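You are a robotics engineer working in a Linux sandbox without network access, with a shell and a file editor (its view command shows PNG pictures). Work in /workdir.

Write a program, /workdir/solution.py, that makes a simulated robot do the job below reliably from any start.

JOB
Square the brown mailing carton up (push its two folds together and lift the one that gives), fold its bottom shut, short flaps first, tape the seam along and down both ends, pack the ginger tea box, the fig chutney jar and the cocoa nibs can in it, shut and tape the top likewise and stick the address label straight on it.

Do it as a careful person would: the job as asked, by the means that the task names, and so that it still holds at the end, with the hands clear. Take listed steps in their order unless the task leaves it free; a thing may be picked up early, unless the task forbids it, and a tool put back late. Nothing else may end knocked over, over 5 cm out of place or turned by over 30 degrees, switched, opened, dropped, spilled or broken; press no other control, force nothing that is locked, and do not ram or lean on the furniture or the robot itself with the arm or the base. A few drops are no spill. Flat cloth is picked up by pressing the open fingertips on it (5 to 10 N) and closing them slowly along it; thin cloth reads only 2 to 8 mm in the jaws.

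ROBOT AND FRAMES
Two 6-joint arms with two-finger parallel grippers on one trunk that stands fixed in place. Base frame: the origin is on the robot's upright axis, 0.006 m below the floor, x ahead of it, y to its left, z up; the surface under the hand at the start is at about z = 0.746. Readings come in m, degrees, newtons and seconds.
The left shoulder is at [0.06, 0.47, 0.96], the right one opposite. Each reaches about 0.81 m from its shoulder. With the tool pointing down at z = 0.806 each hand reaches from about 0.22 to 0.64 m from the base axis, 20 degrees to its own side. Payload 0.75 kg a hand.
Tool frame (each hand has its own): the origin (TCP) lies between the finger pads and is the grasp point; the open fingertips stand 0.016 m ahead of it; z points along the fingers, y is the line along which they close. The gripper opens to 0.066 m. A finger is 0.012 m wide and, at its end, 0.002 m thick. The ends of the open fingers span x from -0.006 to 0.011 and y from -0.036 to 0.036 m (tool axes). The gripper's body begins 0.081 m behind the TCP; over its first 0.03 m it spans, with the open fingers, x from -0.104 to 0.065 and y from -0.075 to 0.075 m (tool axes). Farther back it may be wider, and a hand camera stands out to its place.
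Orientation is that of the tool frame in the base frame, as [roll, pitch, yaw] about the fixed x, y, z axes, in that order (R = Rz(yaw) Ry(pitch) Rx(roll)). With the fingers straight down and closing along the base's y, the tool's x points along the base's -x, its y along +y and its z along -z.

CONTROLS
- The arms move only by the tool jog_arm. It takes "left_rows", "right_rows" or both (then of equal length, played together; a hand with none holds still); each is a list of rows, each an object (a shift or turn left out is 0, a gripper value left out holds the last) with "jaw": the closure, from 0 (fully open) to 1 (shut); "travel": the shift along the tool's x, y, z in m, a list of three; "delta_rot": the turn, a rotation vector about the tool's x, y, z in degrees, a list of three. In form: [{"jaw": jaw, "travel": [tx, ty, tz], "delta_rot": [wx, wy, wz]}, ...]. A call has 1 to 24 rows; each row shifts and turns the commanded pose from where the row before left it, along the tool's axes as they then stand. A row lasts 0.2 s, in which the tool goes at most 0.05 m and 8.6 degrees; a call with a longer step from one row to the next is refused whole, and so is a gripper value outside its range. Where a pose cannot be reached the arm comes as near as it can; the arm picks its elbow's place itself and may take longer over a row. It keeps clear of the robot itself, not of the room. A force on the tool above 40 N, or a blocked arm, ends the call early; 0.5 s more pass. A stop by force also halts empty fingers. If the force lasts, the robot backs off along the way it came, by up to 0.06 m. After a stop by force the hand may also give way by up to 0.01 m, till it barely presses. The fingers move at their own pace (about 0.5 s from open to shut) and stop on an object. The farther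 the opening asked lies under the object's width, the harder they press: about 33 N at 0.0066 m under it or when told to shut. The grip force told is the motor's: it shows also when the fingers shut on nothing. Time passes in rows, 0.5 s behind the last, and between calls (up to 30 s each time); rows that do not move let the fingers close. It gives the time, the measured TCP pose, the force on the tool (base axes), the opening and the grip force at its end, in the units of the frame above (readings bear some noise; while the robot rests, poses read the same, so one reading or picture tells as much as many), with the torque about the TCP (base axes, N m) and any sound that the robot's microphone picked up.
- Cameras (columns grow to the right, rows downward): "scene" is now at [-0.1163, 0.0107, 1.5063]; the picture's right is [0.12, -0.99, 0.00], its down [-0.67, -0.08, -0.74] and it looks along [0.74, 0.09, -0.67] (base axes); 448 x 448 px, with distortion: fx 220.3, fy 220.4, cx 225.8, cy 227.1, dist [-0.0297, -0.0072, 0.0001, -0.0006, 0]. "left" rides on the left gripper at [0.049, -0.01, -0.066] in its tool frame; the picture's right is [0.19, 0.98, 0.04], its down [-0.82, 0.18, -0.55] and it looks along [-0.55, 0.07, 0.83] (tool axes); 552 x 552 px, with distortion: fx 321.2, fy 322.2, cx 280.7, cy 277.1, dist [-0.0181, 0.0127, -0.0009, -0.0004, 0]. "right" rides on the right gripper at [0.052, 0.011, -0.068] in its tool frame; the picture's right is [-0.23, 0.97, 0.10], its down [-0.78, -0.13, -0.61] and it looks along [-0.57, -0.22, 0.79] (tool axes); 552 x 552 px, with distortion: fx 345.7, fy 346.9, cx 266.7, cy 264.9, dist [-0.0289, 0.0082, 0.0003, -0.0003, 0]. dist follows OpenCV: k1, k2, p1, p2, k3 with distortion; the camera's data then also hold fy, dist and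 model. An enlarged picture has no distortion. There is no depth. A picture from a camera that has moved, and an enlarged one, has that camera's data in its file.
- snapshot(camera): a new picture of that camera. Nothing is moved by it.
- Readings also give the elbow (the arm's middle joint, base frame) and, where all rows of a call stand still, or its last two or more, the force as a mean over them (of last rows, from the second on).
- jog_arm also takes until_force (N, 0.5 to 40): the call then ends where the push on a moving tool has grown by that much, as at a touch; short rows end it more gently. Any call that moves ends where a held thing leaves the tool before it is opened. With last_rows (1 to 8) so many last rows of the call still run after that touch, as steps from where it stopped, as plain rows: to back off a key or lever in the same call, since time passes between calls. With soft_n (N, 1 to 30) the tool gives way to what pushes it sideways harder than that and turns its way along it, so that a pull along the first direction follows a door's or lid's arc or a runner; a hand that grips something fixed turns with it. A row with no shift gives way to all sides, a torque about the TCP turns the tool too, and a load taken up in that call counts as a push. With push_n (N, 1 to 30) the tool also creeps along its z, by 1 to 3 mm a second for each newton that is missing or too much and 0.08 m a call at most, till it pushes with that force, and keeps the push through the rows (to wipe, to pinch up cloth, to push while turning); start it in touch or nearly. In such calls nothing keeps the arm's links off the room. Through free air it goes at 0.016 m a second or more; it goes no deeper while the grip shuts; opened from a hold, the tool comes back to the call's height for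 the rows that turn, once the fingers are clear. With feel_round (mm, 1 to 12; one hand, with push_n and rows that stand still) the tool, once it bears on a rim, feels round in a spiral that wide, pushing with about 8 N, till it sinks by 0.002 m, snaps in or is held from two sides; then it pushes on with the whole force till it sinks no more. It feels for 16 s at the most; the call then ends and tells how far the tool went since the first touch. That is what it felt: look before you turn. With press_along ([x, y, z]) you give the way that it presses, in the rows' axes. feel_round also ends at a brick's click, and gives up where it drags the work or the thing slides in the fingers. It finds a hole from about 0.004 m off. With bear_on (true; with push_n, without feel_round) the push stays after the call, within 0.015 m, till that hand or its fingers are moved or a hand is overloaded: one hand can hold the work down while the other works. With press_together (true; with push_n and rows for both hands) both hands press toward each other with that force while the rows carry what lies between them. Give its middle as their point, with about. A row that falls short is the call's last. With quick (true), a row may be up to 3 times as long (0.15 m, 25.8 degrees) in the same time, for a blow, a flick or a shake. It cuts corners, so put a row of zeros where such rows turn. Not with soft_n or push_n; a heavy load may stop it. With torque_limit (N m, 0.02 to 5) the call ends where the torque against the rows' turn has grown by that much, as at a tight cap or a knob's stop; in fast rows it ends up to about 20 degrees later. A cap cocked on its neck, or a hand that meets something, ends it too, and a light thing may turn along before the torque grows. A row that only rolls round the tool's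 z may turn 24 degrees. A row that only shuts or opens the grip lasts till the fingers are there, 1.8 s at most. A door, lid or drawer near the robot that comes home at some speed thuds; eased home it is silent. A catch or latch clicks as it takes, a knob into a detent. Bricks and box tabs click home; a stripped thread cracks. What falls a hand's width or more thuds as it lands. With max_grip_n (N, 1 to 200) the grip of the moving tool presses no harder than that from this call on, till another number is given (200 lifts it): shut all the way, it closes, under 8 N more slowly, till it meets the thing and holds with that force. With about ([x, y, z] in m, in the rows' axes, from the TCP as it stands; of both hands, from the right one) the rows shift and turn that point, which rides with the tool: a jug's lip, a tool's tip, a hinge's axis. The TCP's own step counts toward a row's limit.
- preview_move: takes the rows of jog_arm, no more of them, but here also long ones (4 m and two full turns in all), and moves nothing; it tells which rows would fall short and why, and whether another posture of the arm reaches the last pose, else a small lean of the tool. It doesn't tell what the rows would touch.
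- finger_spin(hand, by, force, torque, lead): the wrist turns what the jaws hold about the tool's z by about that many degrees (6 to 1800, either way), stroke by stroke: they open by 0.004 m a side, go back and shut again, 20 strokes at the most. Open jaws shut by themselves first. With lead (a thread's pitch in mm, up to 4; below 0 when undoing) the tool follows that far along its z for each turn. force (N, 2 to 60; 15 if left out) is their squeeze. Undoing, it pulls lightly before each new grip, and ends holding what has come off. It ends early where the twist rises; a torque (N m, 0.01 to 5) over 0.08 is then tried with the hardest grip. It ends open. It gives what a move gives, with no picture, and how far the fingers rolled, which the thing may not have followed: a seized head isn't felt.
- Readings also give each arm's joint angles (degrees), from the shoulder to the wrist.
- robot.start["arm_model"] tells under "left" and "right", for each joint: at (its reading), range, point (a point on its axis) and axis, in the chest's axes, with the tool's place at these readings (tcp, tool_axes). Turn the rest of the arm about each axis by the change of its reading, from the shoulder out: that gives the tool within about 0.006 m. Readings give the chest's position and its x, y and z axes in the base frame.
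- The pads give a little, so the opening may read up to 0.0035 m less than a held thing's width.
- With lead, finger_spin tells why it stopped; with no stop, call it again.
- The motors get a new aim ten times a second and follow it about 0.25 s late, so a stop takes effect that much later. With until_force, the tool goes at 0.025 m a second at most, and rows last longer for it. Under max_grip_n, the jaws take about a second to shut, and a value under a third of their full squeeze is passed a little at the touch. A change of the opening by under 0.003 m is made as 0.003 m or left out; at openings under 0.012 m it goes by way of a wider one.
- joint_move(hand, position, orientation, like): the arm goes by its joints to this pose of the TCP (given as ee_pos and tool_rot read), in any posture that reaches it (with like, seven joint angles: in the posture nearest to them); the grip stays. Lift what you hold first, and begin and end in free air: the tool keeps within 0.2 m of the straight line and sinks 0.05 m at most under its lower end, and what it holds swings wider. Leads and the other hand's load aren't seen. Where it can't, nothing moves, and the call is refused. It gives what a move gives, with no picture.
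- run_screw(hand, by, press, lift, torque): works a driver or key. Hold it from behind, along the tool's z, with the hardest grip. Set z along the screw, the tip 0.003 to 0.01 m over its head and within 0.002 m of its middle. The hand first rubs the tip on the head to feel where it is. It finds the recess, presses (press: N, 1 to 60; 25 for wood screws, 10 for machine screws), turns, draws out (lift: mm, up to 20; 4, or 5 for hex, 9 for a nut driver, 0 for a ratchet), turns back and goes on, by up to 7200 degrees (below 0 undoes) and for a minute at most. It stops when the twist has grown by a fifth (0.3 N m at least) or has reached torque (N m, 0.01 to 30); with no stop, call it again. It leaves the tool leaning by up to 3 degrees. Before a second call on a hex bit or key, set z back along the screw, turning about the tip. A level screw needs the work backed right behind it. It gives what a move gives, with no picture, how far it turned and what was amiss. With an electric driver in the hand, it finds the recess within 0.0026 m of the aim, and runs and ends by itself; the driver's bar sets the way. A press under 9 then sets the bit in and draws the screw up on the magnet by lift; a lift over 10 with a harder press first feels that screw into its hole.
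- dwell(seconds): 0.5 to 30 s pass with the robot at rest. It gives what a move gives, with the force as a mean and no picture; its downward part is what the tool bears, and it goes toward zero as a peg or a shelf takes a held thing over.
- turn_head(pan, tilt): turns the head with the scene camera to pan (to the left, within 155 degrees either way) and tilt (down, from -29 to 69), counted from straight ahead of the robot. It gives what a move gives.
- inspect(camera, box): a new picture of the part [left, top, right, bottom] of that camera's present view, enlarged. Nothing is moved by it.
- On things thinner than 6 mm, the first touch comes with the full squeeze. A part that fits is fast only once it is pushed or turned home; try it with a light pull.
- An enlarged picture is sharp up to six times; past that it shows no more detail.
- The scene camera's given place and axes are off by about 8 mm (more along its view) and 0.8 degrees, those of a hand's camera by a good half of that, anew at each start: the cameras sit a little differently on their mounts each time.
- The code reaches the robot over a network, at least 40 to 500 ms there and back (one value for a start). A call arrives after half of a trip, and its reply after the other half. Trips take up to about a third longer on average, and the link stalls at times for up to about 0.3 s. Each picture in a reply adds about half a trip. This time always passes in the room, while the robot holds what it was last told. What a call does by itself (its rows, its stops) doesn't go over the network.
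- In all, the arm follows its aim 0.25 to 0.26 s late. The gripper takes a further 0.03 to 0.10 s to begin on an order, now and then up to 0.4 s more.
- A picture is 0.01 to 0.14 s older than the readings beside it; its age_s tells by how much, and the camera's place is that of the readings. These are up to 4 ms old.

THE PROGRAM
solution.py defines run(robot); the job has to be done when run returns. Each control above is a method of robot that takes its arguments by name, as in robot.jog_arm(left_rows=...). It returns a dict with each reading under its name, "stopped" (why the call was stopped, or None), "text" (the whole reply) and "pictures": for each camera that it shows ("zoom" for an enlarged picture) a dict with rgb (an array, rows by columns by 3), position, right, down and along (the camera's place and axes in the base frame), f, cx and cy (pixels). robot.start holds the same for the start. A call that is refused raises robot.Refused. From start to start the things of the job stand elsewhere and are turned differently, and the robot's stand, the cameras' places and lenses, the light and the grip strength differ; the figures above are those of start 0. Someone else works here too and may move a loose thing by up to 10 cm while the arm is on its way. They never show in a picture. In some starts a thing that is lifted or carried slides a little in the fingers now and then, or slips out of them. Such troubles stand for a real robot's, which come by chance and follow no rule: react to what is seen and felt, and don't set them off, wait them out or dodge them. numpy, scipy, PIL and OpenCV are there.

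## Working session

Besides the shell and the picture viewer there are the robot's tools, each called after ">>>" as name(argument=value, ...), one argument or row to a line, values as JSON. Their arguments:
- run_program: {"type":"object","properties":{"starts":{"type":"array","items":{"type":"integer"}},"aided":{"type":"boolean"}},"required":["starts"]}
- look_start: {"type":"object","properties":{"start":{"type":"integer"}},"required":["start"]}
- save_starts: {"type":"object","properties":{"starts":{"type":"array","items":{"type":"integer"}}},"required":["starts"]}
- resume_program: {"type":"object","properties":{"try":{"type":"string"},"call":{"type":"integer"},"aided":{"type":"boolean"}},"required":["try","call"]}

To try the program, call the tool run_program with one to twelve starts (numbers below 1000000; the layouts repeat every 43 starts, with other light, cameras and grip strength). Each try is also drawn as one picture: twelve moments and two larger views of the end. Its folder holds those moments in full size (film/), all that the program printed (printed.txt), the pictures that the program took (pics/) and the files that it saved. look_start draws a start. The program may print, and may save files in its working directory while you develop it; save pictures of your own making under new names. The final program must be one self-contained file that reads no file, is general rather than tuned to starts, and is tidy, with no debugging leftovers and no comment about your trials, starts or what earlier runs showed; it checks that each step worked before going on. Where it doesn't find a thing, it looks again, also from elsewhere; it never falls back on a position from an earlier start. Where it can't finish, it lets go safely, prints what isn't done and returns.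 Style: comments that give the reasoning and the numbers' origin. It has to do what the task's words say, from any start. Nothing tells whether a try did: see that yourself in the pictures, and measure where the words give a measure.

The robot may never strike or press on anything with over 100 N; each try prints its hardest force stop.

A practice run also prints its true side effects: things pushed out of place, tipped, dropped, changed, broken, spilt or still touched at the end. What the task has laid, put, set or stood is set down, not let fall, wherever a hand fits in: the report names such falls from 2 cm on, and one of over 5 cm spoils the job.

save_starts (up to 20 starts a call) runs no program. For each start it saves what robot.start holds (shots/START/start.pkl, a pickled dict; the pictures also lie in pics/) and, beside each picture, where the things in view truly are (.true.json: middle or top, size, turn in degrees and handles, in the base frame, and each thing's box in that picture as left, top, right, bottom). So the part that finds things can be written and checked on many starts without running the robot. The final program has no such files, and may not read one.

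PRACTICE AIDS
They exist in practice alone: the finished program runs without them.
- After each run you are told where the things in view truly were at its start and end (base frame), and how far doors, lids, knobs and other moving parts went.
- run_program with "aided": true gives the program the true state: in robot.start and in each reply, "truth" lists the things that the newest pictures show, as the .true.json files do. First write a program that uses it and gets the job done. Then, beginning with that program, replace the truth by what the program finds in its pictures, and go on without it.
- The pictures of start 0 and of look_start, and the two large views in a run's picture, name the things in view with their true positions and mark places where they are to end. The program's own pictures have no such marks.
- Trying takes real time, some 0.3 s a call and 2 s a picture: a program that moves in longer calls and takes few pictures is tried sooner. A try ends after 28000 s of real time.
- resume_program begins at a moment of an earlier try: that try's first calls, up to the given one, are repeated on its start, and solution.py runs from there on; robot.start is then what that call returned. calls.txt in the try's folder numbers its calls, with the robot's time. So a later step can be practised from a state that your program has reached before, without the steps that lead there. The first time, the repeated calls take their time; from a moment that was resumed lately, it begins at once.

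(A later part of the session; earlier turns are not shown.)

>>> run_program(
  starts=[86,89,92,93,94,95,96,97],
  aided=true,
)

```text
start 86: the program ran to its end; ended at 494 s after 177 calls; force stops 0; side effects: none; picture: runs/092_start86/film.png
truly, at the start (base frame, m): brown mailing carton middle [0.482, -0.117, 0.747], turned -112.0 degrees; ginger tea box middle [0.352, 0.154, 0.776], turned -26.0 degrees; brown mailing carton inside top [0.44, -0.101, 0.824], turned -112.0 degrees; fig chutney jar middle [0.478, 0.081, 0.779], turned -93.0 degrees; cocoa nibs can middle [0.447, 0.244, 0.783], turned -76.0 degrees; address label middle [0.584, 0.161, 0.821], turned -112.0 degrees; brown mailing carton front bottom flap middle [0.399, -0.084, 0.747], turned to 0.0 degrees (shut 90.0, open 0.0); brown mailing carton back bottom flap middle [0.343, -0.223, 0.757], turned to 0.0 degrees (shut 90.0, open 0.0); brown mailing carton left bottom flap middle [0.416, -0.053, 0.754], turned to 0.0 degrees (shut 90.0, open 0.0); brown mailing carton back wall middle [0.426, -0.256, 0.757], turned to 178.0 degrees (shut 90.0, open 0.0); brown mailing carton left wall middle [0.495, -0.085, 0.754], turned to 2.0 degrees (shut 90.0, open 0.0); label feeder middle [0.608, 0.151, 0.783], turned -112.0 degrees; brown mailing carton left top flap middle [0.574, -0.116, 0.754], turned to 0.0 degrees (shut 90.0, open 0.0); brown mailing carton front top flap middle [0.564, -0.15, 0.747], turned to 0.0 degrees (shut 90.0, open 0.0); brown mailing carton back top flap middle [0.508, -0.289, 0.757], turned to 0.0 degrees (shut 90.0, open 0.0)
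truly, at the end (base frame, m): brown mailing carton middle [0.335, -0.212, 0.872], turned -76.0 degrees; ginger tea box middle [0.356, 0.338, 0.776], turned 70.0 degrees; fig chutney jar middle [0.557, 0.281, 0.779], turned 54.0 degrees; cocoa nibs can middle [0.447, 0.244, 0.783], turned -76.0 degrees; address label middle [0.584, 0.161, 0.821], turned -112.0 degrees; red tape gun middle [0.423, -0.626, 0.775], turned 36.0 degrees
truly, parts that move: brown mailing carton front bottom flap turns from 90 (shut) to 0 (open) degrees: 0 at the start, 0 to 87.1 on the way, 49.6 at the end; brown mailing carton back bottom flap turns from 90 (shut) to 0 (open) degrees: 0 at the start, 0 to 89.8 on the way, 44.9 at the end; brown mailing carton left bottom flap turns from 90 (shut) to 0 (open) degrees: 0 at the start, 0 to 95.2 on the way, 86.7 at the end; brown mailing carton back wall turns from 90 (shut) to 0 (open) degrees: 178 at the start, 45 to 178 on the way, 89.8 at the end; brown mailing carton left wall turns from 90 (shut) to 0 (open) degrees: 2 at the start, 2 to 135 on the way, 90.2 at the end; brown mailing carton left top flap turns from 90 (shut) to 0 (open) degrees: 0 at the start, 0 to 0 on the way, -0 at the end; brown mailing carton front top flap turns from 90 (shut) to 0 (open) degrees: 0 at the start, -0.2 to 7.3 on the way, 1.5 at the end; brown mailing carton back top flap turns from 90 (shut) to 0 (open) degrees: 0 at the start, -0.3 to 2 on the way, 0.5 at the end
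TROUBLE n=156 fold: the carton has slid away from under the fingers
Trying again, as the carton has slid away from under the fingers.
TROUBLE n=163 fold fold_far_flap <genexpr> enter_carton enter: the left hand has no room or no reach for its way
Trying again, as the left hand has no room or no reach for its way.
TROUBLE n=170 fold fold_far_flap <genexpr> enter_carton enter: the left hand has no room or no reach for its way
Trying again, as the left hand has no room or no reach for its way.
TROUBLE n=177 fold fold_far_flap <genexpr> enter_carton enter: the left hand has no room or no reach for its way
Stopped in 3 fold the bottom shut

start 89: the program ran to its end; ended at 1323 s after 496 calls; force stops 0; side effects: none; picture: runs/092_start89/film.png
truly, at the start (base frame, m): brown mailing carton middle [0.411, -0.128, 0.746], turned -84.0 degrees; ginger tea box middle [0.304, 0.187, 0.773], turned -94.0 degrees; brown mailing carton inside top [0.367, -0.133, 0.823], turned -84.0 degrees; fig chutney jar middle [0.39, 0.102, 0.777], turned -91.0 degrees; cocoa nibs can middle [0.382, 0.24, 0.78], turned -103.0 degrees; address label middle [0.526, 0.162, 0.819], turned -98.0 degrees; brown mailing carton left bottom flap middle [0.323, -0.102, 0.752], turned to 0.0 degrees (shut 90.0, open 0.0); brown mailing carton front bottom flap middle [0.323, -0.138, 0.746], turned to 0.0 degrees (shut 90.0, open 0.0); brown mailing carton left wall middle [0.407, -0.093, 0.752], turned to 2.0 degrees (shut 90.0, open 0.0); brown mailing carton back bottom flap middle [0.339, -0.287, 0.755], turned to 0.0 degrees (shut 90.0, open 0.0); brown mailing carton back wall middle [0.427, -0.277, 0.755], turned to 178.0 degrees (shut 90.0, open 0.0); label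 feeder middle [0.551, 0.158, 0.782], turned -98.0 degrees; brown mailing carton left top flap middle [0.492, -0.084, 0.752], turned to 0.0 degrees (shut 90.0, open 0.0); brown mailing carton front top flap middle [0.499, -0.118, 0.746], turned to 0.0 degrees (shut 90.0, open 0.0); brown mailing carton back top flap middle [0.516, -0.267, 0.755], turned to 0.0 degrees (shut 90.0, open 0.0); red tape gun middle [0.419, -0.467, 0.773], turned 21.0 degrees
truly, at the end (base frame, m): brown mailing carton middle [0.431, -0.19, 0.797], turned -74.0 degrees; ginger tea box middle [0.38, -0.234, 0.78], turned 3.0 degrees; fig chutney jar middle [0.31, -0.203, 0.783], turned 63.0 degrees; cocoa nibs can middle [0.357, -0.169, 0.787], turned 73.0 degrees; address label middle [0.34, -0.215, 0.849], turned -163.0 degrees; red tape gun middle [0.423, -0.47, 0.773], turned 16.0 degrees
truly, parts that move: brown mailing carton left bottom flap turns from 90 (shut) to 0 (open) degrees: 0 at the start, 0 to 94.8 on the way, 89.7 at the end; brown mailing carton front bottom flap turns from 90 (shut) to 0 (open) degrees: 0 at the start, 0 to 90.3 on the way, 90 at the end; brown mailing carton left wall turns from 90 (shut) to 0 (open) degrees: 2 at the start, 2 to 135 on the way, 89.8 at the end; brown mailing carton back bottom flap turns from 90 (shut) to 0 (open) degrees: 0 at the start, 0 to 90.3 on the way, 90 at the end; brown mailing carton back wall turns from 90 (shut) to 0 (open) degrees: 178 at the start, 45 to 178 on the way, 90.2 at the end; brown mailing carton left top flap turns from 90 (shut) to 0 (open) degrees: 0 at the start, 0 to 94.7 on the way, 89.9 at the end; brown mailing carton front top flap turns from 90 (shut) to 0 (open) degrees: 0 at the start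, 0 to 90.3 on the way, 90.2 at the end; brown mailing carton back top flap turns from 90 (shut) to 0 (open) degrees: 0 at the start, -0.4 to 90.3 on the way, 90.2 at the end
TROUBLE n=172 fold: the carton has slid away from under the fingers
Trying again, as the carton has slid away from under the fingers.
TROUBLE n=399 tape lay_strip roll_tape: the tape does not stick
Trying again, as the tape does not stick.
The end

start 92: the program ran to its end; ended at 465 s after 167 calls; force stops 0; side effects: none; picture: runs/092_start92/film.png
truly, at the start (base frame, m): brown mailing carton middle [0.374, -0.269, 0.743], turned -117.0 degrees; ginger tea box middle [0.236, -0.011, 0.77], turned -100.0 degrees; brown mailing carton inside top [0.334, -0.249, 0.82], turned -117.0 degrees; fig chutney jar middle [0.334, -0.039, 0.774], turned -111.0 degrees; cocoa nibs can middle [0.415, 0.044, 0.775], turned -113.0 degrees; address label middle [0.495, -0.046, 0.816], turned -88.0 degrees; label feeder middle [0.521, -0.045, 0.779], turned -88.0 degrees; brown mailing carton left bottom flap middle [0.314, -0.199, 0.749], turned to 0.0 degrees (shut 90.0, open 0.0); brown mailing carton back wall middle [0.307, -0.403, 0.752], turned to 178.0 degrees (shut 90.0, open 0.0); brown mailing carton back bottom flap middle [0.227, -0.363, 0.752], turned to 0.0 degrees (shut 90.0, open 0.0); brown mailing carton left wall middle [0.39, -0.237, 0.749], turned to 2.0 degrees (shut 90.0, open 0.0); brown mailing carton front bottom flap middle [0.295, -0.229, 0.743], turned to 0.0 degrees (shut 90.0, open 0.0); brown mailing carton back top flap middle [0.386, -0.443, 0.752], turned to 0.0 degrees (shut 90.0, open 0.0); brown mailing carton front top flap middle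 [0.453, -0.309, 0.743], turned to 0.0 degrees (shut 90.0, open 0.0); brown mailing carton left top flap middle [0.466, -0.275, 0.749], turned to 0.0 degrees (shut 90.0, open 0.0); carton leaflet middle [0.639, -0.461, 0.874], turned -101.0 degrees
truly, at the end (base frame, m): brown mailing carton middle [0.321, -0.233, 0.743], turned -89.0 degrees; ginger tea box middle [0.48, 0.101, 0.77], turned -127.0 degrees; brown mailing carton inside top [0.277, -0.233, 0.82], turned -89.0 degrees; fig chutney jar middle [0.553, -0.168, 0.774], turned -19.0 degrees; cocoa nibs can middle [0.45, -0.606, 0.775], turned -71.0 degrees; address label middle [0.495, -0.046, 0.816], turned -88.0 degrees; red tape gun middle [0.271, -0.738, 0.77], turned 5.0 degrees; brown mailing carton right bottom flap middle [0.24, -0.419, 0.745], turned to 0.0 degrees (shut 90.0, open 0.0); brown mailing carton right wall middle [0.325, -0.418, 0.745], turned to 2.0 degrees (shut 90.0, open 0.0); brown mailing carton back bottom flap middle [0.235, -0.384, 0.752], turned to 0.1 degrees (shut 90.0, open 0.0); brown mailing carton back wall middle [0.324, -0.382, 0.752], turned to 178.0 degrees (shut 90.0, open 0.0); brown mailing carton right top flap middle [0.409, -0.416, 0.746], turned to 0.1 degrees (shut 90.0, open 0.0)
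truly, parts that move: brown mailing carton left bottom flap turns from 90 (shut) to 0 (open) degrees: 0 at the start, 0 to 0 on the way, 0 at the end; brown mailing carton back wall turns from 90 (shut) to 0 (open) degrees: 178 at the start, 178 to 178 on the way, 178 at the end; brown mailing carton back bottom flap turns from 90 (shut) to 0 (open) degrees: 0 at the start, 0 to 0.1 on the way, 0.1 at the end; brown mailing carton left wall turns from 90 (shut) to 0 (open) degrees: 2 at the start, 2 to 2 on the way, 2 at the end; brown mailing carton front bottom flap turns from 90 (shut) to 0 (open) degrees: 0 at the start, 0 to 0.1 on the way, 0.1 at the end; brown mailing carton back top flap turns from 90 (shut) to 0 (open) degrees: 0 at the start, 0 to 0.1 on the way, 0.1 at the end; brown mailing carton front top flap turns from 90 (shut) to 0 (open) degrees: 0 at the start, 0 to 0 on the way, 0 at the end; brown mailing carton left top flap turns from 90 (shut) to 0 (open) degrees: 0 at the start, 0 to 0.1 on the way, 0.1 at the end
TROUBLE n=148 stand_up roll enter: the left hand has no room or no reach for its way
Trying again, as the left hand has no room or no reach for its way.
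TROUBLE n=155 stand_up roll enter: the left hand has no room or no reach for its way
Trying again, as the left hand has no room or no reach for its way.
TROUBLE n=161 stand_up roll enter: the left hand has no room or no reach for its way
Trying again, as the left hand has no room or no reach for its way.
TROUBLE n=167 stand_up roll enter: the left hand has no room or no reach for its way
Stopped in 2 stand it up

start 93: the program ran to its end; ended at 1006 s after 376 calls; force stops 0; side effects: parcel gun is still touched; picture: runs/092_start93/film.png
truly, at the start (base frame, m): brown mailing carton middle [0.357, -0.229, 0.748], turned -100.0 degrees; ginger tea box middle [0.3, 0.059, 0.775], turned 54.0 degrees; brown mailing carton inside top [0.313, -0.221, 0.825], turned -100.0 degrees; fig chutney jar middle [0.397, -0.012, 0.78], turned -106.0 degrees; cocoa nibs can middle [0.397, 0.07, 0.782], turned -91.0 degrees; address label middle [0.55, 0.031, 0.822], turned -98.0 degrees; brown mailing carton back wall middle [0.332, -0.376, 0.758], turned to 178.0 degrees (shut 90.0, open 0.0); brown mailing carton back bottom flap middle [0.244, -0.362, 0.758], turned to 0.0 degrees (shut 90.0, open 0.0); brown mailing carton back top flap middle [0.419, -0.391, 0.758], turned to 0.0 degrees (shut 90.0, open 0.0); label feeder middle [0.576, 0.028, 0.784], turned -98.0 degrees; brown mailing carton left wall middle [0.362, -0.194, 0.755], turned to 2.0 degrees (shut 90.0, open 0.0); brown mailing carton front bottom flap middle [0.269, -0.214, 0.748], turned to 0.0 degrees (shut 90.0, open 0.0); brown mailing carton front top flap middle [0.444, -0.243, 0.748], turned to 0.0 degrees (shut 90.0, open 0.0); brown mailing carton left bottom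 flap middle [0.279, -0.18, 0.755], turned to 0.0 degrees (shut 90.0, open 0.0); brown mailing carton left top flap middle [0.446, -0.208, 0.755], turned to 0.0 degrees (shut 90.0, open 0.0); carton leaflet middle [0.67, -0.384, 0.879], turned -108.0 degrees
truly, at the end (base frame, m): brown mailing carton middle [0.286, -0.24, 0.873], turned -75.0 degrees; ginger tea box middle [0.558, -0.185, 0.775], turned 30.0 degrees; brown mailing carton inside top [0.36, -0.22, 0.918], turned -75.0 degrees; fig chutney jar middle [0.642, -0.103, 0.78], turned -44.0 degrees; cocoa nibs can middle [0.459, -0.541, 0.782], turned -171.0 degrees; address label middle [0.55, 0.031, 0.822], turned -98.0 degrees
truly, parts that move: brown mailing carton back wall turns from 90 (shut) to 0 (open) degrees: 178 at the start, 45 to 178 on the way, 90.1 at the end; brown mailing carton back bottom flap turns from 90 (shut) to 0 (open) degrees: 0 at the start, 0 to 90.3 on the way, 90.2 at the end; brown mailing carton back top flap turns from 90 (shut) to 0 (open) degrees: 0 at the start, 0 to 3.3 on the way, 0 at the end; brown mailing carton left wall turns from 90 (shut) to 0 (open) degrees: 2 at the start, 2 to 135 on the way, 89.9 at the end; brown mailing carton front bottom flap turns from 90 (shut) to 0 (open) degrees: 0 at the start, 0 to 90.7 on the way, 90.2 at the end; brown mailing carton front top flap turns from 90 (shut) to 0 (open) degrees: 0 at the start, -2.3 to 5 on the way, 1.4 at the end; brown mailing carton left bottom flap turns from 90 (shut) to 0 (open) degrees: 0 at the start, 0 to 99.9 on the way, 89.9 at the end; brown mailing carton left top flap turns from 90 (shut) to 0 (open) degrees: 0 at the start, 0 to 0 on the way, -0 at the end
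TROUBLE n=125 square_up expect: the carton has stayed as it was
Trying again, as the carton has stayed as it was.
TROUBLE n=184 fold: the carton has slid away from under the fingers
Trying again, as the carton has slid away from under the fingers.
TROUBLE n=257 tape lay_strip roll_tape: the tape does not stick
Trying again, as the tape does not stick.
TROUBLE n=306 tape lay_strip roll_tape: the tape does not stick
Trying again, as the tape does not stick.
TROUBLE n=341 tape take_gun hover find: the tape gun is not to be seen as it should be
Trying again, as the tape gun is not to be seen as it should be.
TROUBLE n=376 tape take_gun hover find: the tape gun is not to be seen as it should be
Stopped in 4 tape the bottom

start 94: the program ran to its end; ended at 451 s after 172 calls; force stops 3, the hardest at 51 N; side effects: parcel is still touched; parcel right is still touched; parcel back is still touched; parcel left is still touched; picture: runs/092_start94/film.png
truly, at the start (base frame, m): brown mailing carton middle [0.426, -0.286, 0.742], turned -87.0 degrees; ginger tea box middle [0.343, 0.043, 0.77], turned -103.0 degrees; brown mailing carton inside top [0.381, -0.288, 0.819], turned -87.0 degrees; fig chutney jar middle [0.429, -0.023, 0.773], turned -105.0 degrees; cocoa nibs can middle [0.422, 0.106, 0.778], turned -110.0 degrees; address label middle [0.543, -0.006, 0.816], turned -99.0 degrees; brown mailing carton front bottom flap middle [0.337, -0.29, 0.742], turned to 0.0 degrees (shut 90.0, open 0.0); brown mailing carton left bottom flap middle [0.339, -0.255, 0.749], turned to 0.0 degrees (shut 90.0, open 0.0); brown mailing carton left wall middle [0.424, -0.25, 0.749], turned to 2.0 degrees (shut 90.0, open 0.0); brown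 mailing carton back bottom flap middle [0.345, -0.44, 0.751], turned to 0.0 degrees (shut 90.0, open 0.0); brown mailing carton back wall middle [0.433, -0.435, 0.751], turned to 178.0 degrees (shut 90.0, open 0.0); label feeder middle [0.569, -0.01, 0.778], turned -99.0 degrees; brown mailing carton front top flap middle [0.515, -0.281, 0.742], turned to 0.0 degrees (shut 90.0, open 0.0); brown mailing carton left top flap middle [0.509, -0.246, 0.749], turned to 0.0 degrees (shut 90.0, open 0.0); brown mailing carton back top flap middle [0.522, -0.431, 0.751], turned to 0.0 degrees (shut 90.0, open 0.0); red tape gun middle [0.406, -0.642, 0.769], turned 1.0 degrees
truly, at the end (base frame, m): brown mailing carton middle [0.357, -0.198, 0.743], turned -89.0 degrees; ginger tea box middle [0.336, 0.221, 0.77], turned 68.0 degrees; brown mailing carton inside top [0.313, -0.198, 0.82], turned -89.0 degrees; fig chutney jar middle [0.587, -0.601, 0.773], turned -114.0 degrees; cocoa nibs can middle [0.422, 0.106, 0.778], turned -110.0 degrees; address label middle [0.543, -0.006, 0.816], turned -99.0 degrees; brown mailing carton left wall middle [0.356, -0.162, 0.75], turned to 2.3 degrees (shut 90.0, open 0.0); brown mailing carton right wall middle [0.36, -0.383, 0.745], turned to 2.3 degrees (shut 90.0, open 0.0); brown mailing carton right bottom flap middle [0.275, -0.384, 0.746], turned to -0.0 degrees (shut 90.0, open 0.0); brown mailing carton left top flap middle [0.441, -0.161, 0.749], turned to 0.0 degrees (shut 90.0, open 0.0); brown mailing carton left bottom flap middle [0.272, -0.164, 0.751], turned to 0.0 degrees (shut 90.0, open 0.0); brown mailing carton back wall middle [0.359, -0.347, 0.752], turned to 177.7 degrees (shut 90.0, open 0.0); brown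 mailing carton right top flap middle [0.445, -0.381, 0.745], turned to 0.2 degrees (shut 90.0, open 0.0); brown mailing carton back bottom flap middle [0.271, -0.349, 0.753], turned to 0.0 degrees (shut 90.0, open 0.0); brown mailing carton front top flap middle [0.446, -0.196, 0.743], turned to 0.3 degrees (shut 90.0, open 0.0); brown mailing carton front bottom flap middle [0.268, -0.199, 0.744], turned to 0.1 degrees (shut 90.0, open 0.0)
truly, parts that move: brown mailing carton front bottom flap turns from 90 (shut) to 0 (open) degrees: 0 at the start, 0 to 0.1 on the way, 0.1 at the end; brown mailing carton left bottom flap turns from 90 (shut) to 0 (open) degrees: 0 at the start, 0 to 0 on the way, 0 at the end; brown mailing carton left wall turns from 90 (shut) to 0 (open) degrees: 2 at the start, 2 to 2.5 on the way, 2.3 at the end; brown mailing carton back bottom flap turns from 90 (shut) to 0 (open) degrees: 0 at the start, 0 to 0 on the way, 0 at the end; brown mailing carton back wall turns from 90 (shut) to 0 (open) degrees: 178 at the start, 177.5 to 178 on the way, 177.7 at the end; brown mailing carton front top flap turns from 90 (shut) to 0 (open) degrees: 0 at the start, 0 to 0.3 on the way, 0.3 at the end; brown mailing carton left top flap turns from 90 (shut) to 0 (open) degrees: 0 at the start, 0 to 0 on the way, 0 at the end; brown mailing carton back top flap turns from 90 (shut) to 0 (open) degrees: 0 at the start, 0 to 0 on the way, 0 at the end
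TROUBLE n=131 square_up expect: the carton has stayed as it was
Trying again, as the carton has stayed as it was.
TROUBLE n=150 square_up both trace _logged_play play: a move was stopped: stopped in row 11 (left hand): the force on the tool passed its limit at 40 N (the readings are from after the stop); the commanded pose is now the measured one
Trying again, as a move was stopped: stopped in row 11 (left hand): the force on the tool passed its limit at 40 N (the readings are from after the stop); the commanded pose is now the measured one.
TROUBLE n=161 square_up both trace _logged_play play: a move was stopped: stopped in row 13 (left hand): the force on the tool passed its limit at 43 N (the readings are from after the stop); the commanded pose is now the measured one
Trying again, as a move was stopped: stopped in row 13 (left hand): the force on the tool passed its limit at 43 N (the readings are from after the stop); the commanded pose is now the measured one.
TROUBLE n=172 square_up both trace _logged_play play: a move was stopped: stopped in row 14 (left hand): the force on the tool passed its limit at 51 N (the readings are from after the stop); the commanded pose is now the measured one
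Stopped in 1 square the carton up

start 95: the program ran to its end; ended at 423 s after 173 calls; force stops 3, the hardest at 40 N; side effects: parcel is still touched; parcel right is still touched; parcel back is still touched; parcel left is still touched; picture: runs/092_start95/film.png
truly, at the start (base frame, m): brown mailing carton middle [0.479, -0.203, 0.749], turned -89.0 degrees; ginger tea box middle [0.266, 0.028, 0.778], turned 115.0 degrees; brown mailing carton inside top [0.434, -0.204, 0.826], turned -89.0 degrees; fig chutney jar middle [0.346, 0.07, 0.78], turned -51.0 degrees; cocoa nibs can middle [0.354, 0.16, 0.783], turned -92.0 degrees; address label middle [0.511, 0.117, 0.822], turned -47.0 degrees; label feeder middle [0.53, 0.135, 0.785], turned -47.0 degrees; brown mailing carton front bottom flap middle [0.39, -0.205, 0.749], turned to 0.0 degrees (shut 90.0, open 0.0); brown mailing carton left bottom flap middle [0.393, -0.169, 0.755], turned to 0.0 degrees (shut 90.0, open 0.0); brown mailing carton back bottom flap middle [0.393, -0.355, 0.758], turned to 0.0 degrees (shut 90.0, open 0.0); brown mailing carton left wall middle [0.478, -0.168, 0.755], turned to 2.0 degrees (shut 90.0, open 0.0); brown mailing carton back wall middle [0.482, -0.353, 0.758], turned to 178.0 degrees (shut 90.0, open 0.0); brown mailing carton left top flap middle [0.563, -0.166, 0.755], turned to 0.0 degrees (shut 90.0, open 0.0); brown mailing carton front top flap middle [0.567, -0.201, 0.749], turned to 0.0 degrees (shut 90.0, open 0.0); brown mailing carton back top flap middle [0.571, -0.351, 0.758], turned to 0.0 degrees (shut 90.0, open 0.0)
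truly, at the end (base frame, m): brown mailing carton middle [0.396, -0.191, 0.75], turned -88.0 degrees; ginger tea box middle [0.459, 0.279, 0.778], turned -118.0 degrees; brown mailing carton inside top [0.352, -0.192, 0.827], turned -88.0 degrees; fig chutney jar middle [0.338, 0.218, 0.78], turned 108.0 degrees; cocoa nibs can middle [0.237, 0.217, 0.783], turned -168.0 degrees; address label middle [0.511, 0.117, 0.822], turned -47.0 degrees; brown mailing carton left wall middle [0.395, -0.156, 0.756], turned to 2.1 degrees (shut 90.0, open 0.0); brown mailing carton right wall middle [0.402, -0.376, 0.752], turned to 2.1 degrees (shut 90.0, open 0.0); brown mailing carton right bottom flap middle [0.317, -0.378, 0.752], turned to 0.2 degrees (shut 90.0, open 0.0); brown mailing carton left bottom flap middle [0.31, -0.158, 0.757], turned to 0.0 degrees (shut 90.0, open 0.0); brown mailing carton left top flap middle [0.48, -0.153, 0.756], turned to 0.0 degrees (shut 90.0, open 0.0); brown mailing carton back wall middle [0.401, -0.341, 0.758], turned to 177.9 degrees (shut 90.0, open 0.0); brown mailing carton right top flap middle [0.487, -0.373, 0.751], turned to 0.0 degrees (shut 90.0, open 0.0); brown mailing carton back bottom flap middle [0.312, -0.343, 0.759], turned to 0.1 degrees (shut 90.0, open 0.0); brown mailing carton front bottom flap middle [0.307, -0.194, 0.75], turned to 0.3 degrees (shut 90.0, open 0.0); brown mailing carton front top flap middle [0.485, -0.188, 0.749], turned to 0.1 degrees (shut 90.0, open 0.0)
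truly, parts that move: brown mailing carton front bottom flap turns from 90 (shut) to 0 (open) degrees: 0 at the start, 0 to 0.3 on the way, 0.3 at the end; brown mailing carton left bottom flap turns from 90 (shut) to 0 (open) degrees: 0 at the start, 0 to 0 on the way, 0 at the end; brown mailing carton back bottom flap turns from 90 (shut) to 0 (open) degrees: 0 at the start, 0 to 0.1 on the way, 0.1 at the end; brown mailing carton left wall turns from 90 (shut) to 0 (open) degrees: 2 at the start, 2 to 7 on the way, 2.1 at the end; brown mailing carton back wall turns from 90 (shut) to 0 (open) degrees: 178 at the start, 173 to 178 on the way, 177.9 at the end; brown mailing carton left top flap turns from 90 (shut) to 0 (open) degrees: 0 at the start, 0 to 0 on the way, 0 at the end; brown mailing carton front top flap turns from 90 (shut) to 0 (open) degrees: 0 at the start, 0 to 0.1 on the way, 0.1 at the end; brown mailing carton back top flap turns from 90 (shut) to 0 (open) degrees: 0 at the start, 0 to 0.1 on the way, 0.1 at the end
TROUBLE n=71 square_up make_room clear bring pick grip: the jaws did not close on the cocoa nibs can
Trying again, as the jaws did not close on the cocoa nibs can.
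TROUBLE n=149 square_up both trace _logged_play play: a move was stopped: stopped in row 10 (left hand): the force on the tool passed its limit at 40 N (the readings are from after the stop); the commanded pose is now the measured one
Trying again, as a move was stopped: stopped in row 10 (left hand): the force on the tool passed its limit at 40 N (the readings are from after the stop); the commanded pose is now the measured one.
TROUBLE n=162 square_up both trace _logged_play play: a move was stopped: stopped in row 2 (left hand): the force on the tool passed its limit at 40 N (the readings are from after the stop); the commanded pose is now the measured one
Trying again, as a move was stopped: stopped in row 2 (left hand): the force on the tool passed its limit at 40 N (the readings are from after the stop); the commanded pose is now the measured one.
TROUBLE n=173 square_up both trace _logged_play play: a move was stopped: stopped in row 12 (left hand): the force on the tool passed its limit at 40 N (the readings are from after the stop); the commanded pose is now the measured one
Stopped in 1 square the carton up

start 96: the program ran to its end; ended at 1766 s after 638 calls; force stops 0; side effects: none; picture: runs/092_start96/film.png
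truly, at the start (base frame, m): brown mailing carton middle [0.456, -0.216, 0.75], turned -102.0 degrees; ginger tea box middle [0.284, -0.028, 0.778], turned -121.0 degrees; brown mailing carton inside top [0.412, -0.206, 0.827], turned -102.0 degrees; fig chutney jar middle [0.372, 0.014, 0.782], turned -98.0 degrees; cocoa nibs can middle [0.399, 0.091, 0.785], turned -113.0 degrees; address label middle [0.505, 0.065, 0.824], turned -98.0 degrees; label feeder middle [0.531, 0.062, 0.786], turned -98.0 degrees; brown mailing carton left bottom flap middle [0.38, -0.164, 0.757], turned to 0.0 degrees (shut 90.0, open 0.0); brown mailing carton front bottom flap middle [0.369, -0.197, 0.75], turned to 0.0 degrees (shut 90.0, open 0.0); brown mailing carton left wall middle [0.463, -0.181, 0.757], turned to 2.0 degrees (shut 90.0, open 0.0); brown mailing carton back bottom flap middle [0.338, -0.344, 0.76], turned to 0.0 degrees (shut 90.0, open 0.0); brown mailing carton back wall middle [0.425, -0.362, 0.76], turned to 178.0 degrees (shut 90.0, open 0.0); brown mailing carton left top flap middle [0.546, -0.199, 0.757], turned to 0.0 degrees (shut 90.0, open 0.0); brown mailing carton front top flap middle [0.543, -0.234, 0.75], turned to 0.0 degrees (shut 90.0, open 0.0); brown mailing carton back top flap middle [0.512, -0.381, 0.76], turned to 0.0 degrees (shut 90.0, open 0.0)
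truly, at the end (base frame, m): brown mailing carton middle [0.42, -0.191, 0.801], turned -74.0 degrees; ginger tea box middle [0.367, -0.232, 0.784], turned 1.0 degrees; fig chutney jar middle [0.295, -0.202, 0.787], turned 85.0 degrees; cocoa nibs can middle [0.351, -0.161, 0.792], turned -1.0 degrees; address label middle [0.328, -0.218, 0.854], turned -164.0 degrees; red tape gun middle [0.402, -0.596, 0.778], turned -30.0 degrees
truly, parts that move: brown mailing carton left bottom flap turns from 90 (shut) to 0 (open) degrees: 0 at the start, 0 to 95.2 on the way, 89.7 at the end; brown mailing carton front bottom flap turns from 90 (shut) to 0 (open) degrees: 0 at the start, 0 to 90.3 on the way, 90 at the end; brown mailing carton left wall turns from 90 (shut) to 0 (open) degrees: 2 at the start, 2 to 135 on the way, 89.8 at the end; brown mailing carton back bottom flap turns from 90 (shut) to 0 (open) degrees: 0 at the start, 0 to 90.3 on the way, 90 at the end; brown mailing carton back wall turns from 90 (shut) to 0 (open) degrees: 178 at the start, 45 to 178 on the way, 90.2 at the end; brown mailing carton left top flap turns from 90 (shut) to 0 (open) degrees: 0 at the start, 0 to 99.8 on the way, 89.9 at the end; brown mailing carton front top flap turns from 90 (shut) to 0 (open) degrees: 0 at the start, 0 to 90.3 on the way, 90.2 at the end; brown mailing carton back top flap turns from 90 (shut) to 0 (open) degrees: 0 at the start, -0.5 to 90.3 on the way, 90.2 at the end
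TROUBLE n=133 square_up expect: the carton has stayed as it was
Trying again, as the carton has stayed as it was.
TROUBLE n=220 tape lay_strip roll_tape: the tape does not stick
Trying again, as the tape does not stick.
TROUBLE n=283 tape: the tape has not run in one piece
Trying again, as the tape has not run in one piece.
TROUBLE n=337 tape: the tape has not run in one piece
Trying again, as the tape has not run in one piece.
TROUBLE n=544 tape lay_strip roll_tape: the tape does not stick
Trying again, as the tape does not stick.
The end

start 97: the program ran to its end; ended at 283 s after 105 calls; force stops 0; side effects: none; picture: runs/092_start97/film.png
truly, at the start (base frame, m): brown mailing carton middle [0.437, -0.247, 0.734], turned -74.0 degrees; ginger tea box middle [0.225, 0.112, 0.764], turned 127.0 degrees; brown mailing carton inside top [0.394, -0.26, 0.811], turned -74.0 degrees; fig chutney jar middle [0.325, 0.009, 0.765], turned -78.0 degrees; cocoa nibs can middle [0.31, 0.104, 0.765], turned -62.0 degrees; address label middle [0.443, 0.059, 0.807], turned -65.0 degrees; red tape gun middle [0.469, -0.569, 0.761], turned -49.0 degrees; brown mailing carton back wall middle [0.479, -0.391, 0.743], turned to 178.0 degrees (shut 90.0, open 0.0); label feeder middle [0.467, 0.07, 0.769], turned -65.0 degrees; brown mailing carton back bottom flap middle [0.394, -0.416, 0.742], turned to 0.4 degrees (shut 90.0, open 0.0); brown mailing carton back top flap middle [0.564, -0.366, 0.743], turned to 0.0 degrees (shut 90.0, open 0.0); brown mailing carton left wall middle [0.427, -0.214, 0.74], turned to 2.0 degrees (shut 90.0, open 0.0); brown mailing carton front bottom flap middle [0.352, -0.273, 0.734], turned to 0.0 degrees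 (shut 90.0, open 0.0); brown mailing carton left bottom flap middle [0.345, -0.238, 0.74], turned to 0.0 degrees (shut 90.0, open 0.0); brown mailing carton front top flap middle [0.522, -0.222, 0.734], turned to 0.0 degrees (shut 90.0, open 0.0); brown mailing carton left top flap middle [0.508, -0.19, 0.74], turned to 0.0 degrees (shut 90.0, open 0.0)
truly, at the end (base frame, m): brown mailing carton middle [0.437, -0.247, 0.734], turned -74.0 degrees; ginger tea box middle [0.225, 0.112, 0.764], turned 127.0 degrees; brown mailing carton inside top [0.394, -0.26, 0.81], turned -74.0 degrees; fig chutney jar middle [0.325, 0.009, 0.765], turned -78.0 degrees; cocoa nibs can middle [0.31, 0.104, 0.765], turned -62.0 degrees; address label middle [0.443, 0.059, 0.807], turned -65.0 degrees; red tape gun middle [0.393, -0.69, 0.761], turned -51.0 degrees; brown mailing carton right bottom flap middle [0.408, -0.449, 0.736], turned to -0.1 degrees (shut 90.0, open 0.0); brown mailing carton back bottom flap middle [0.394, -0.416, 0.742], turned to 0.5 degrees (shut 90.0, open 0.0)
truly, parts that move: brown mailing carton back wall turns from 90 (shut) to 0 (open) degrees: 178 at the start, 178 to 178 on the way, 178 at the end; brown mailing carton back bottom flap turns from 90 (shut) to 0 (open) degrees: 0.4 at the start, 0.4 to 0.5 on the way, 0.5 at the end; brown mailing carton back top flap turns from 90 (shut) to 0 (open) degrees: 0 at the start, 0 to 0 on the way, 0 at the end; brown mailing carton left wall turns from 90 (shut) to 0 (open) degrees: 2 at the start, 2 to 2 on the way, 2 at the end; brown mailing carton front bottom flap turns from 90 (shut) to 0 (open) degrees: 0 at the start, 0 to 0 on the way, 0 at the end; brown mailing carton left bottom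 flap turns from 90 (shut) to 0 (open) degrees: 0 at the start, 0 to 0.1 on the way, 0.1 at the end; brown mailing carton front top flap turns from 90 (shut) to 0 (open) degrees: 0 at the start, 0 to 0 on the way, 0 at the end; brown mailing carton left top flap turns from 90 (shut) to 0 (open) degrees: 0 at the start, 0 to 0 on the way, 0 at the end
TROUBLE n=70 square_up make_room clear take_gun trace _logged_play play: a move was stopped: stopped in row 10 (right hand): the held thing left the tool; the commanded pose is now the measured one
Trying again, as a move was stopped: stopped in row 10 (right hand): the held thing left the tool; the commanded pose is now the measured one.
TROUBLE n=93 square_up make_room clear bring: no hand can take the ginger tea box
Trying again, as no hand can take the ginger tea box.
TROUBLE n=99 square_up make_room clear bring: no hand can take the ginger tea box
Trying again, as no hand can take the ginger tea box.
TROUBLE n=105 square_up make_room clear bring: no hand can take the ginger tea box
Stopped in 1 square the carton up
```

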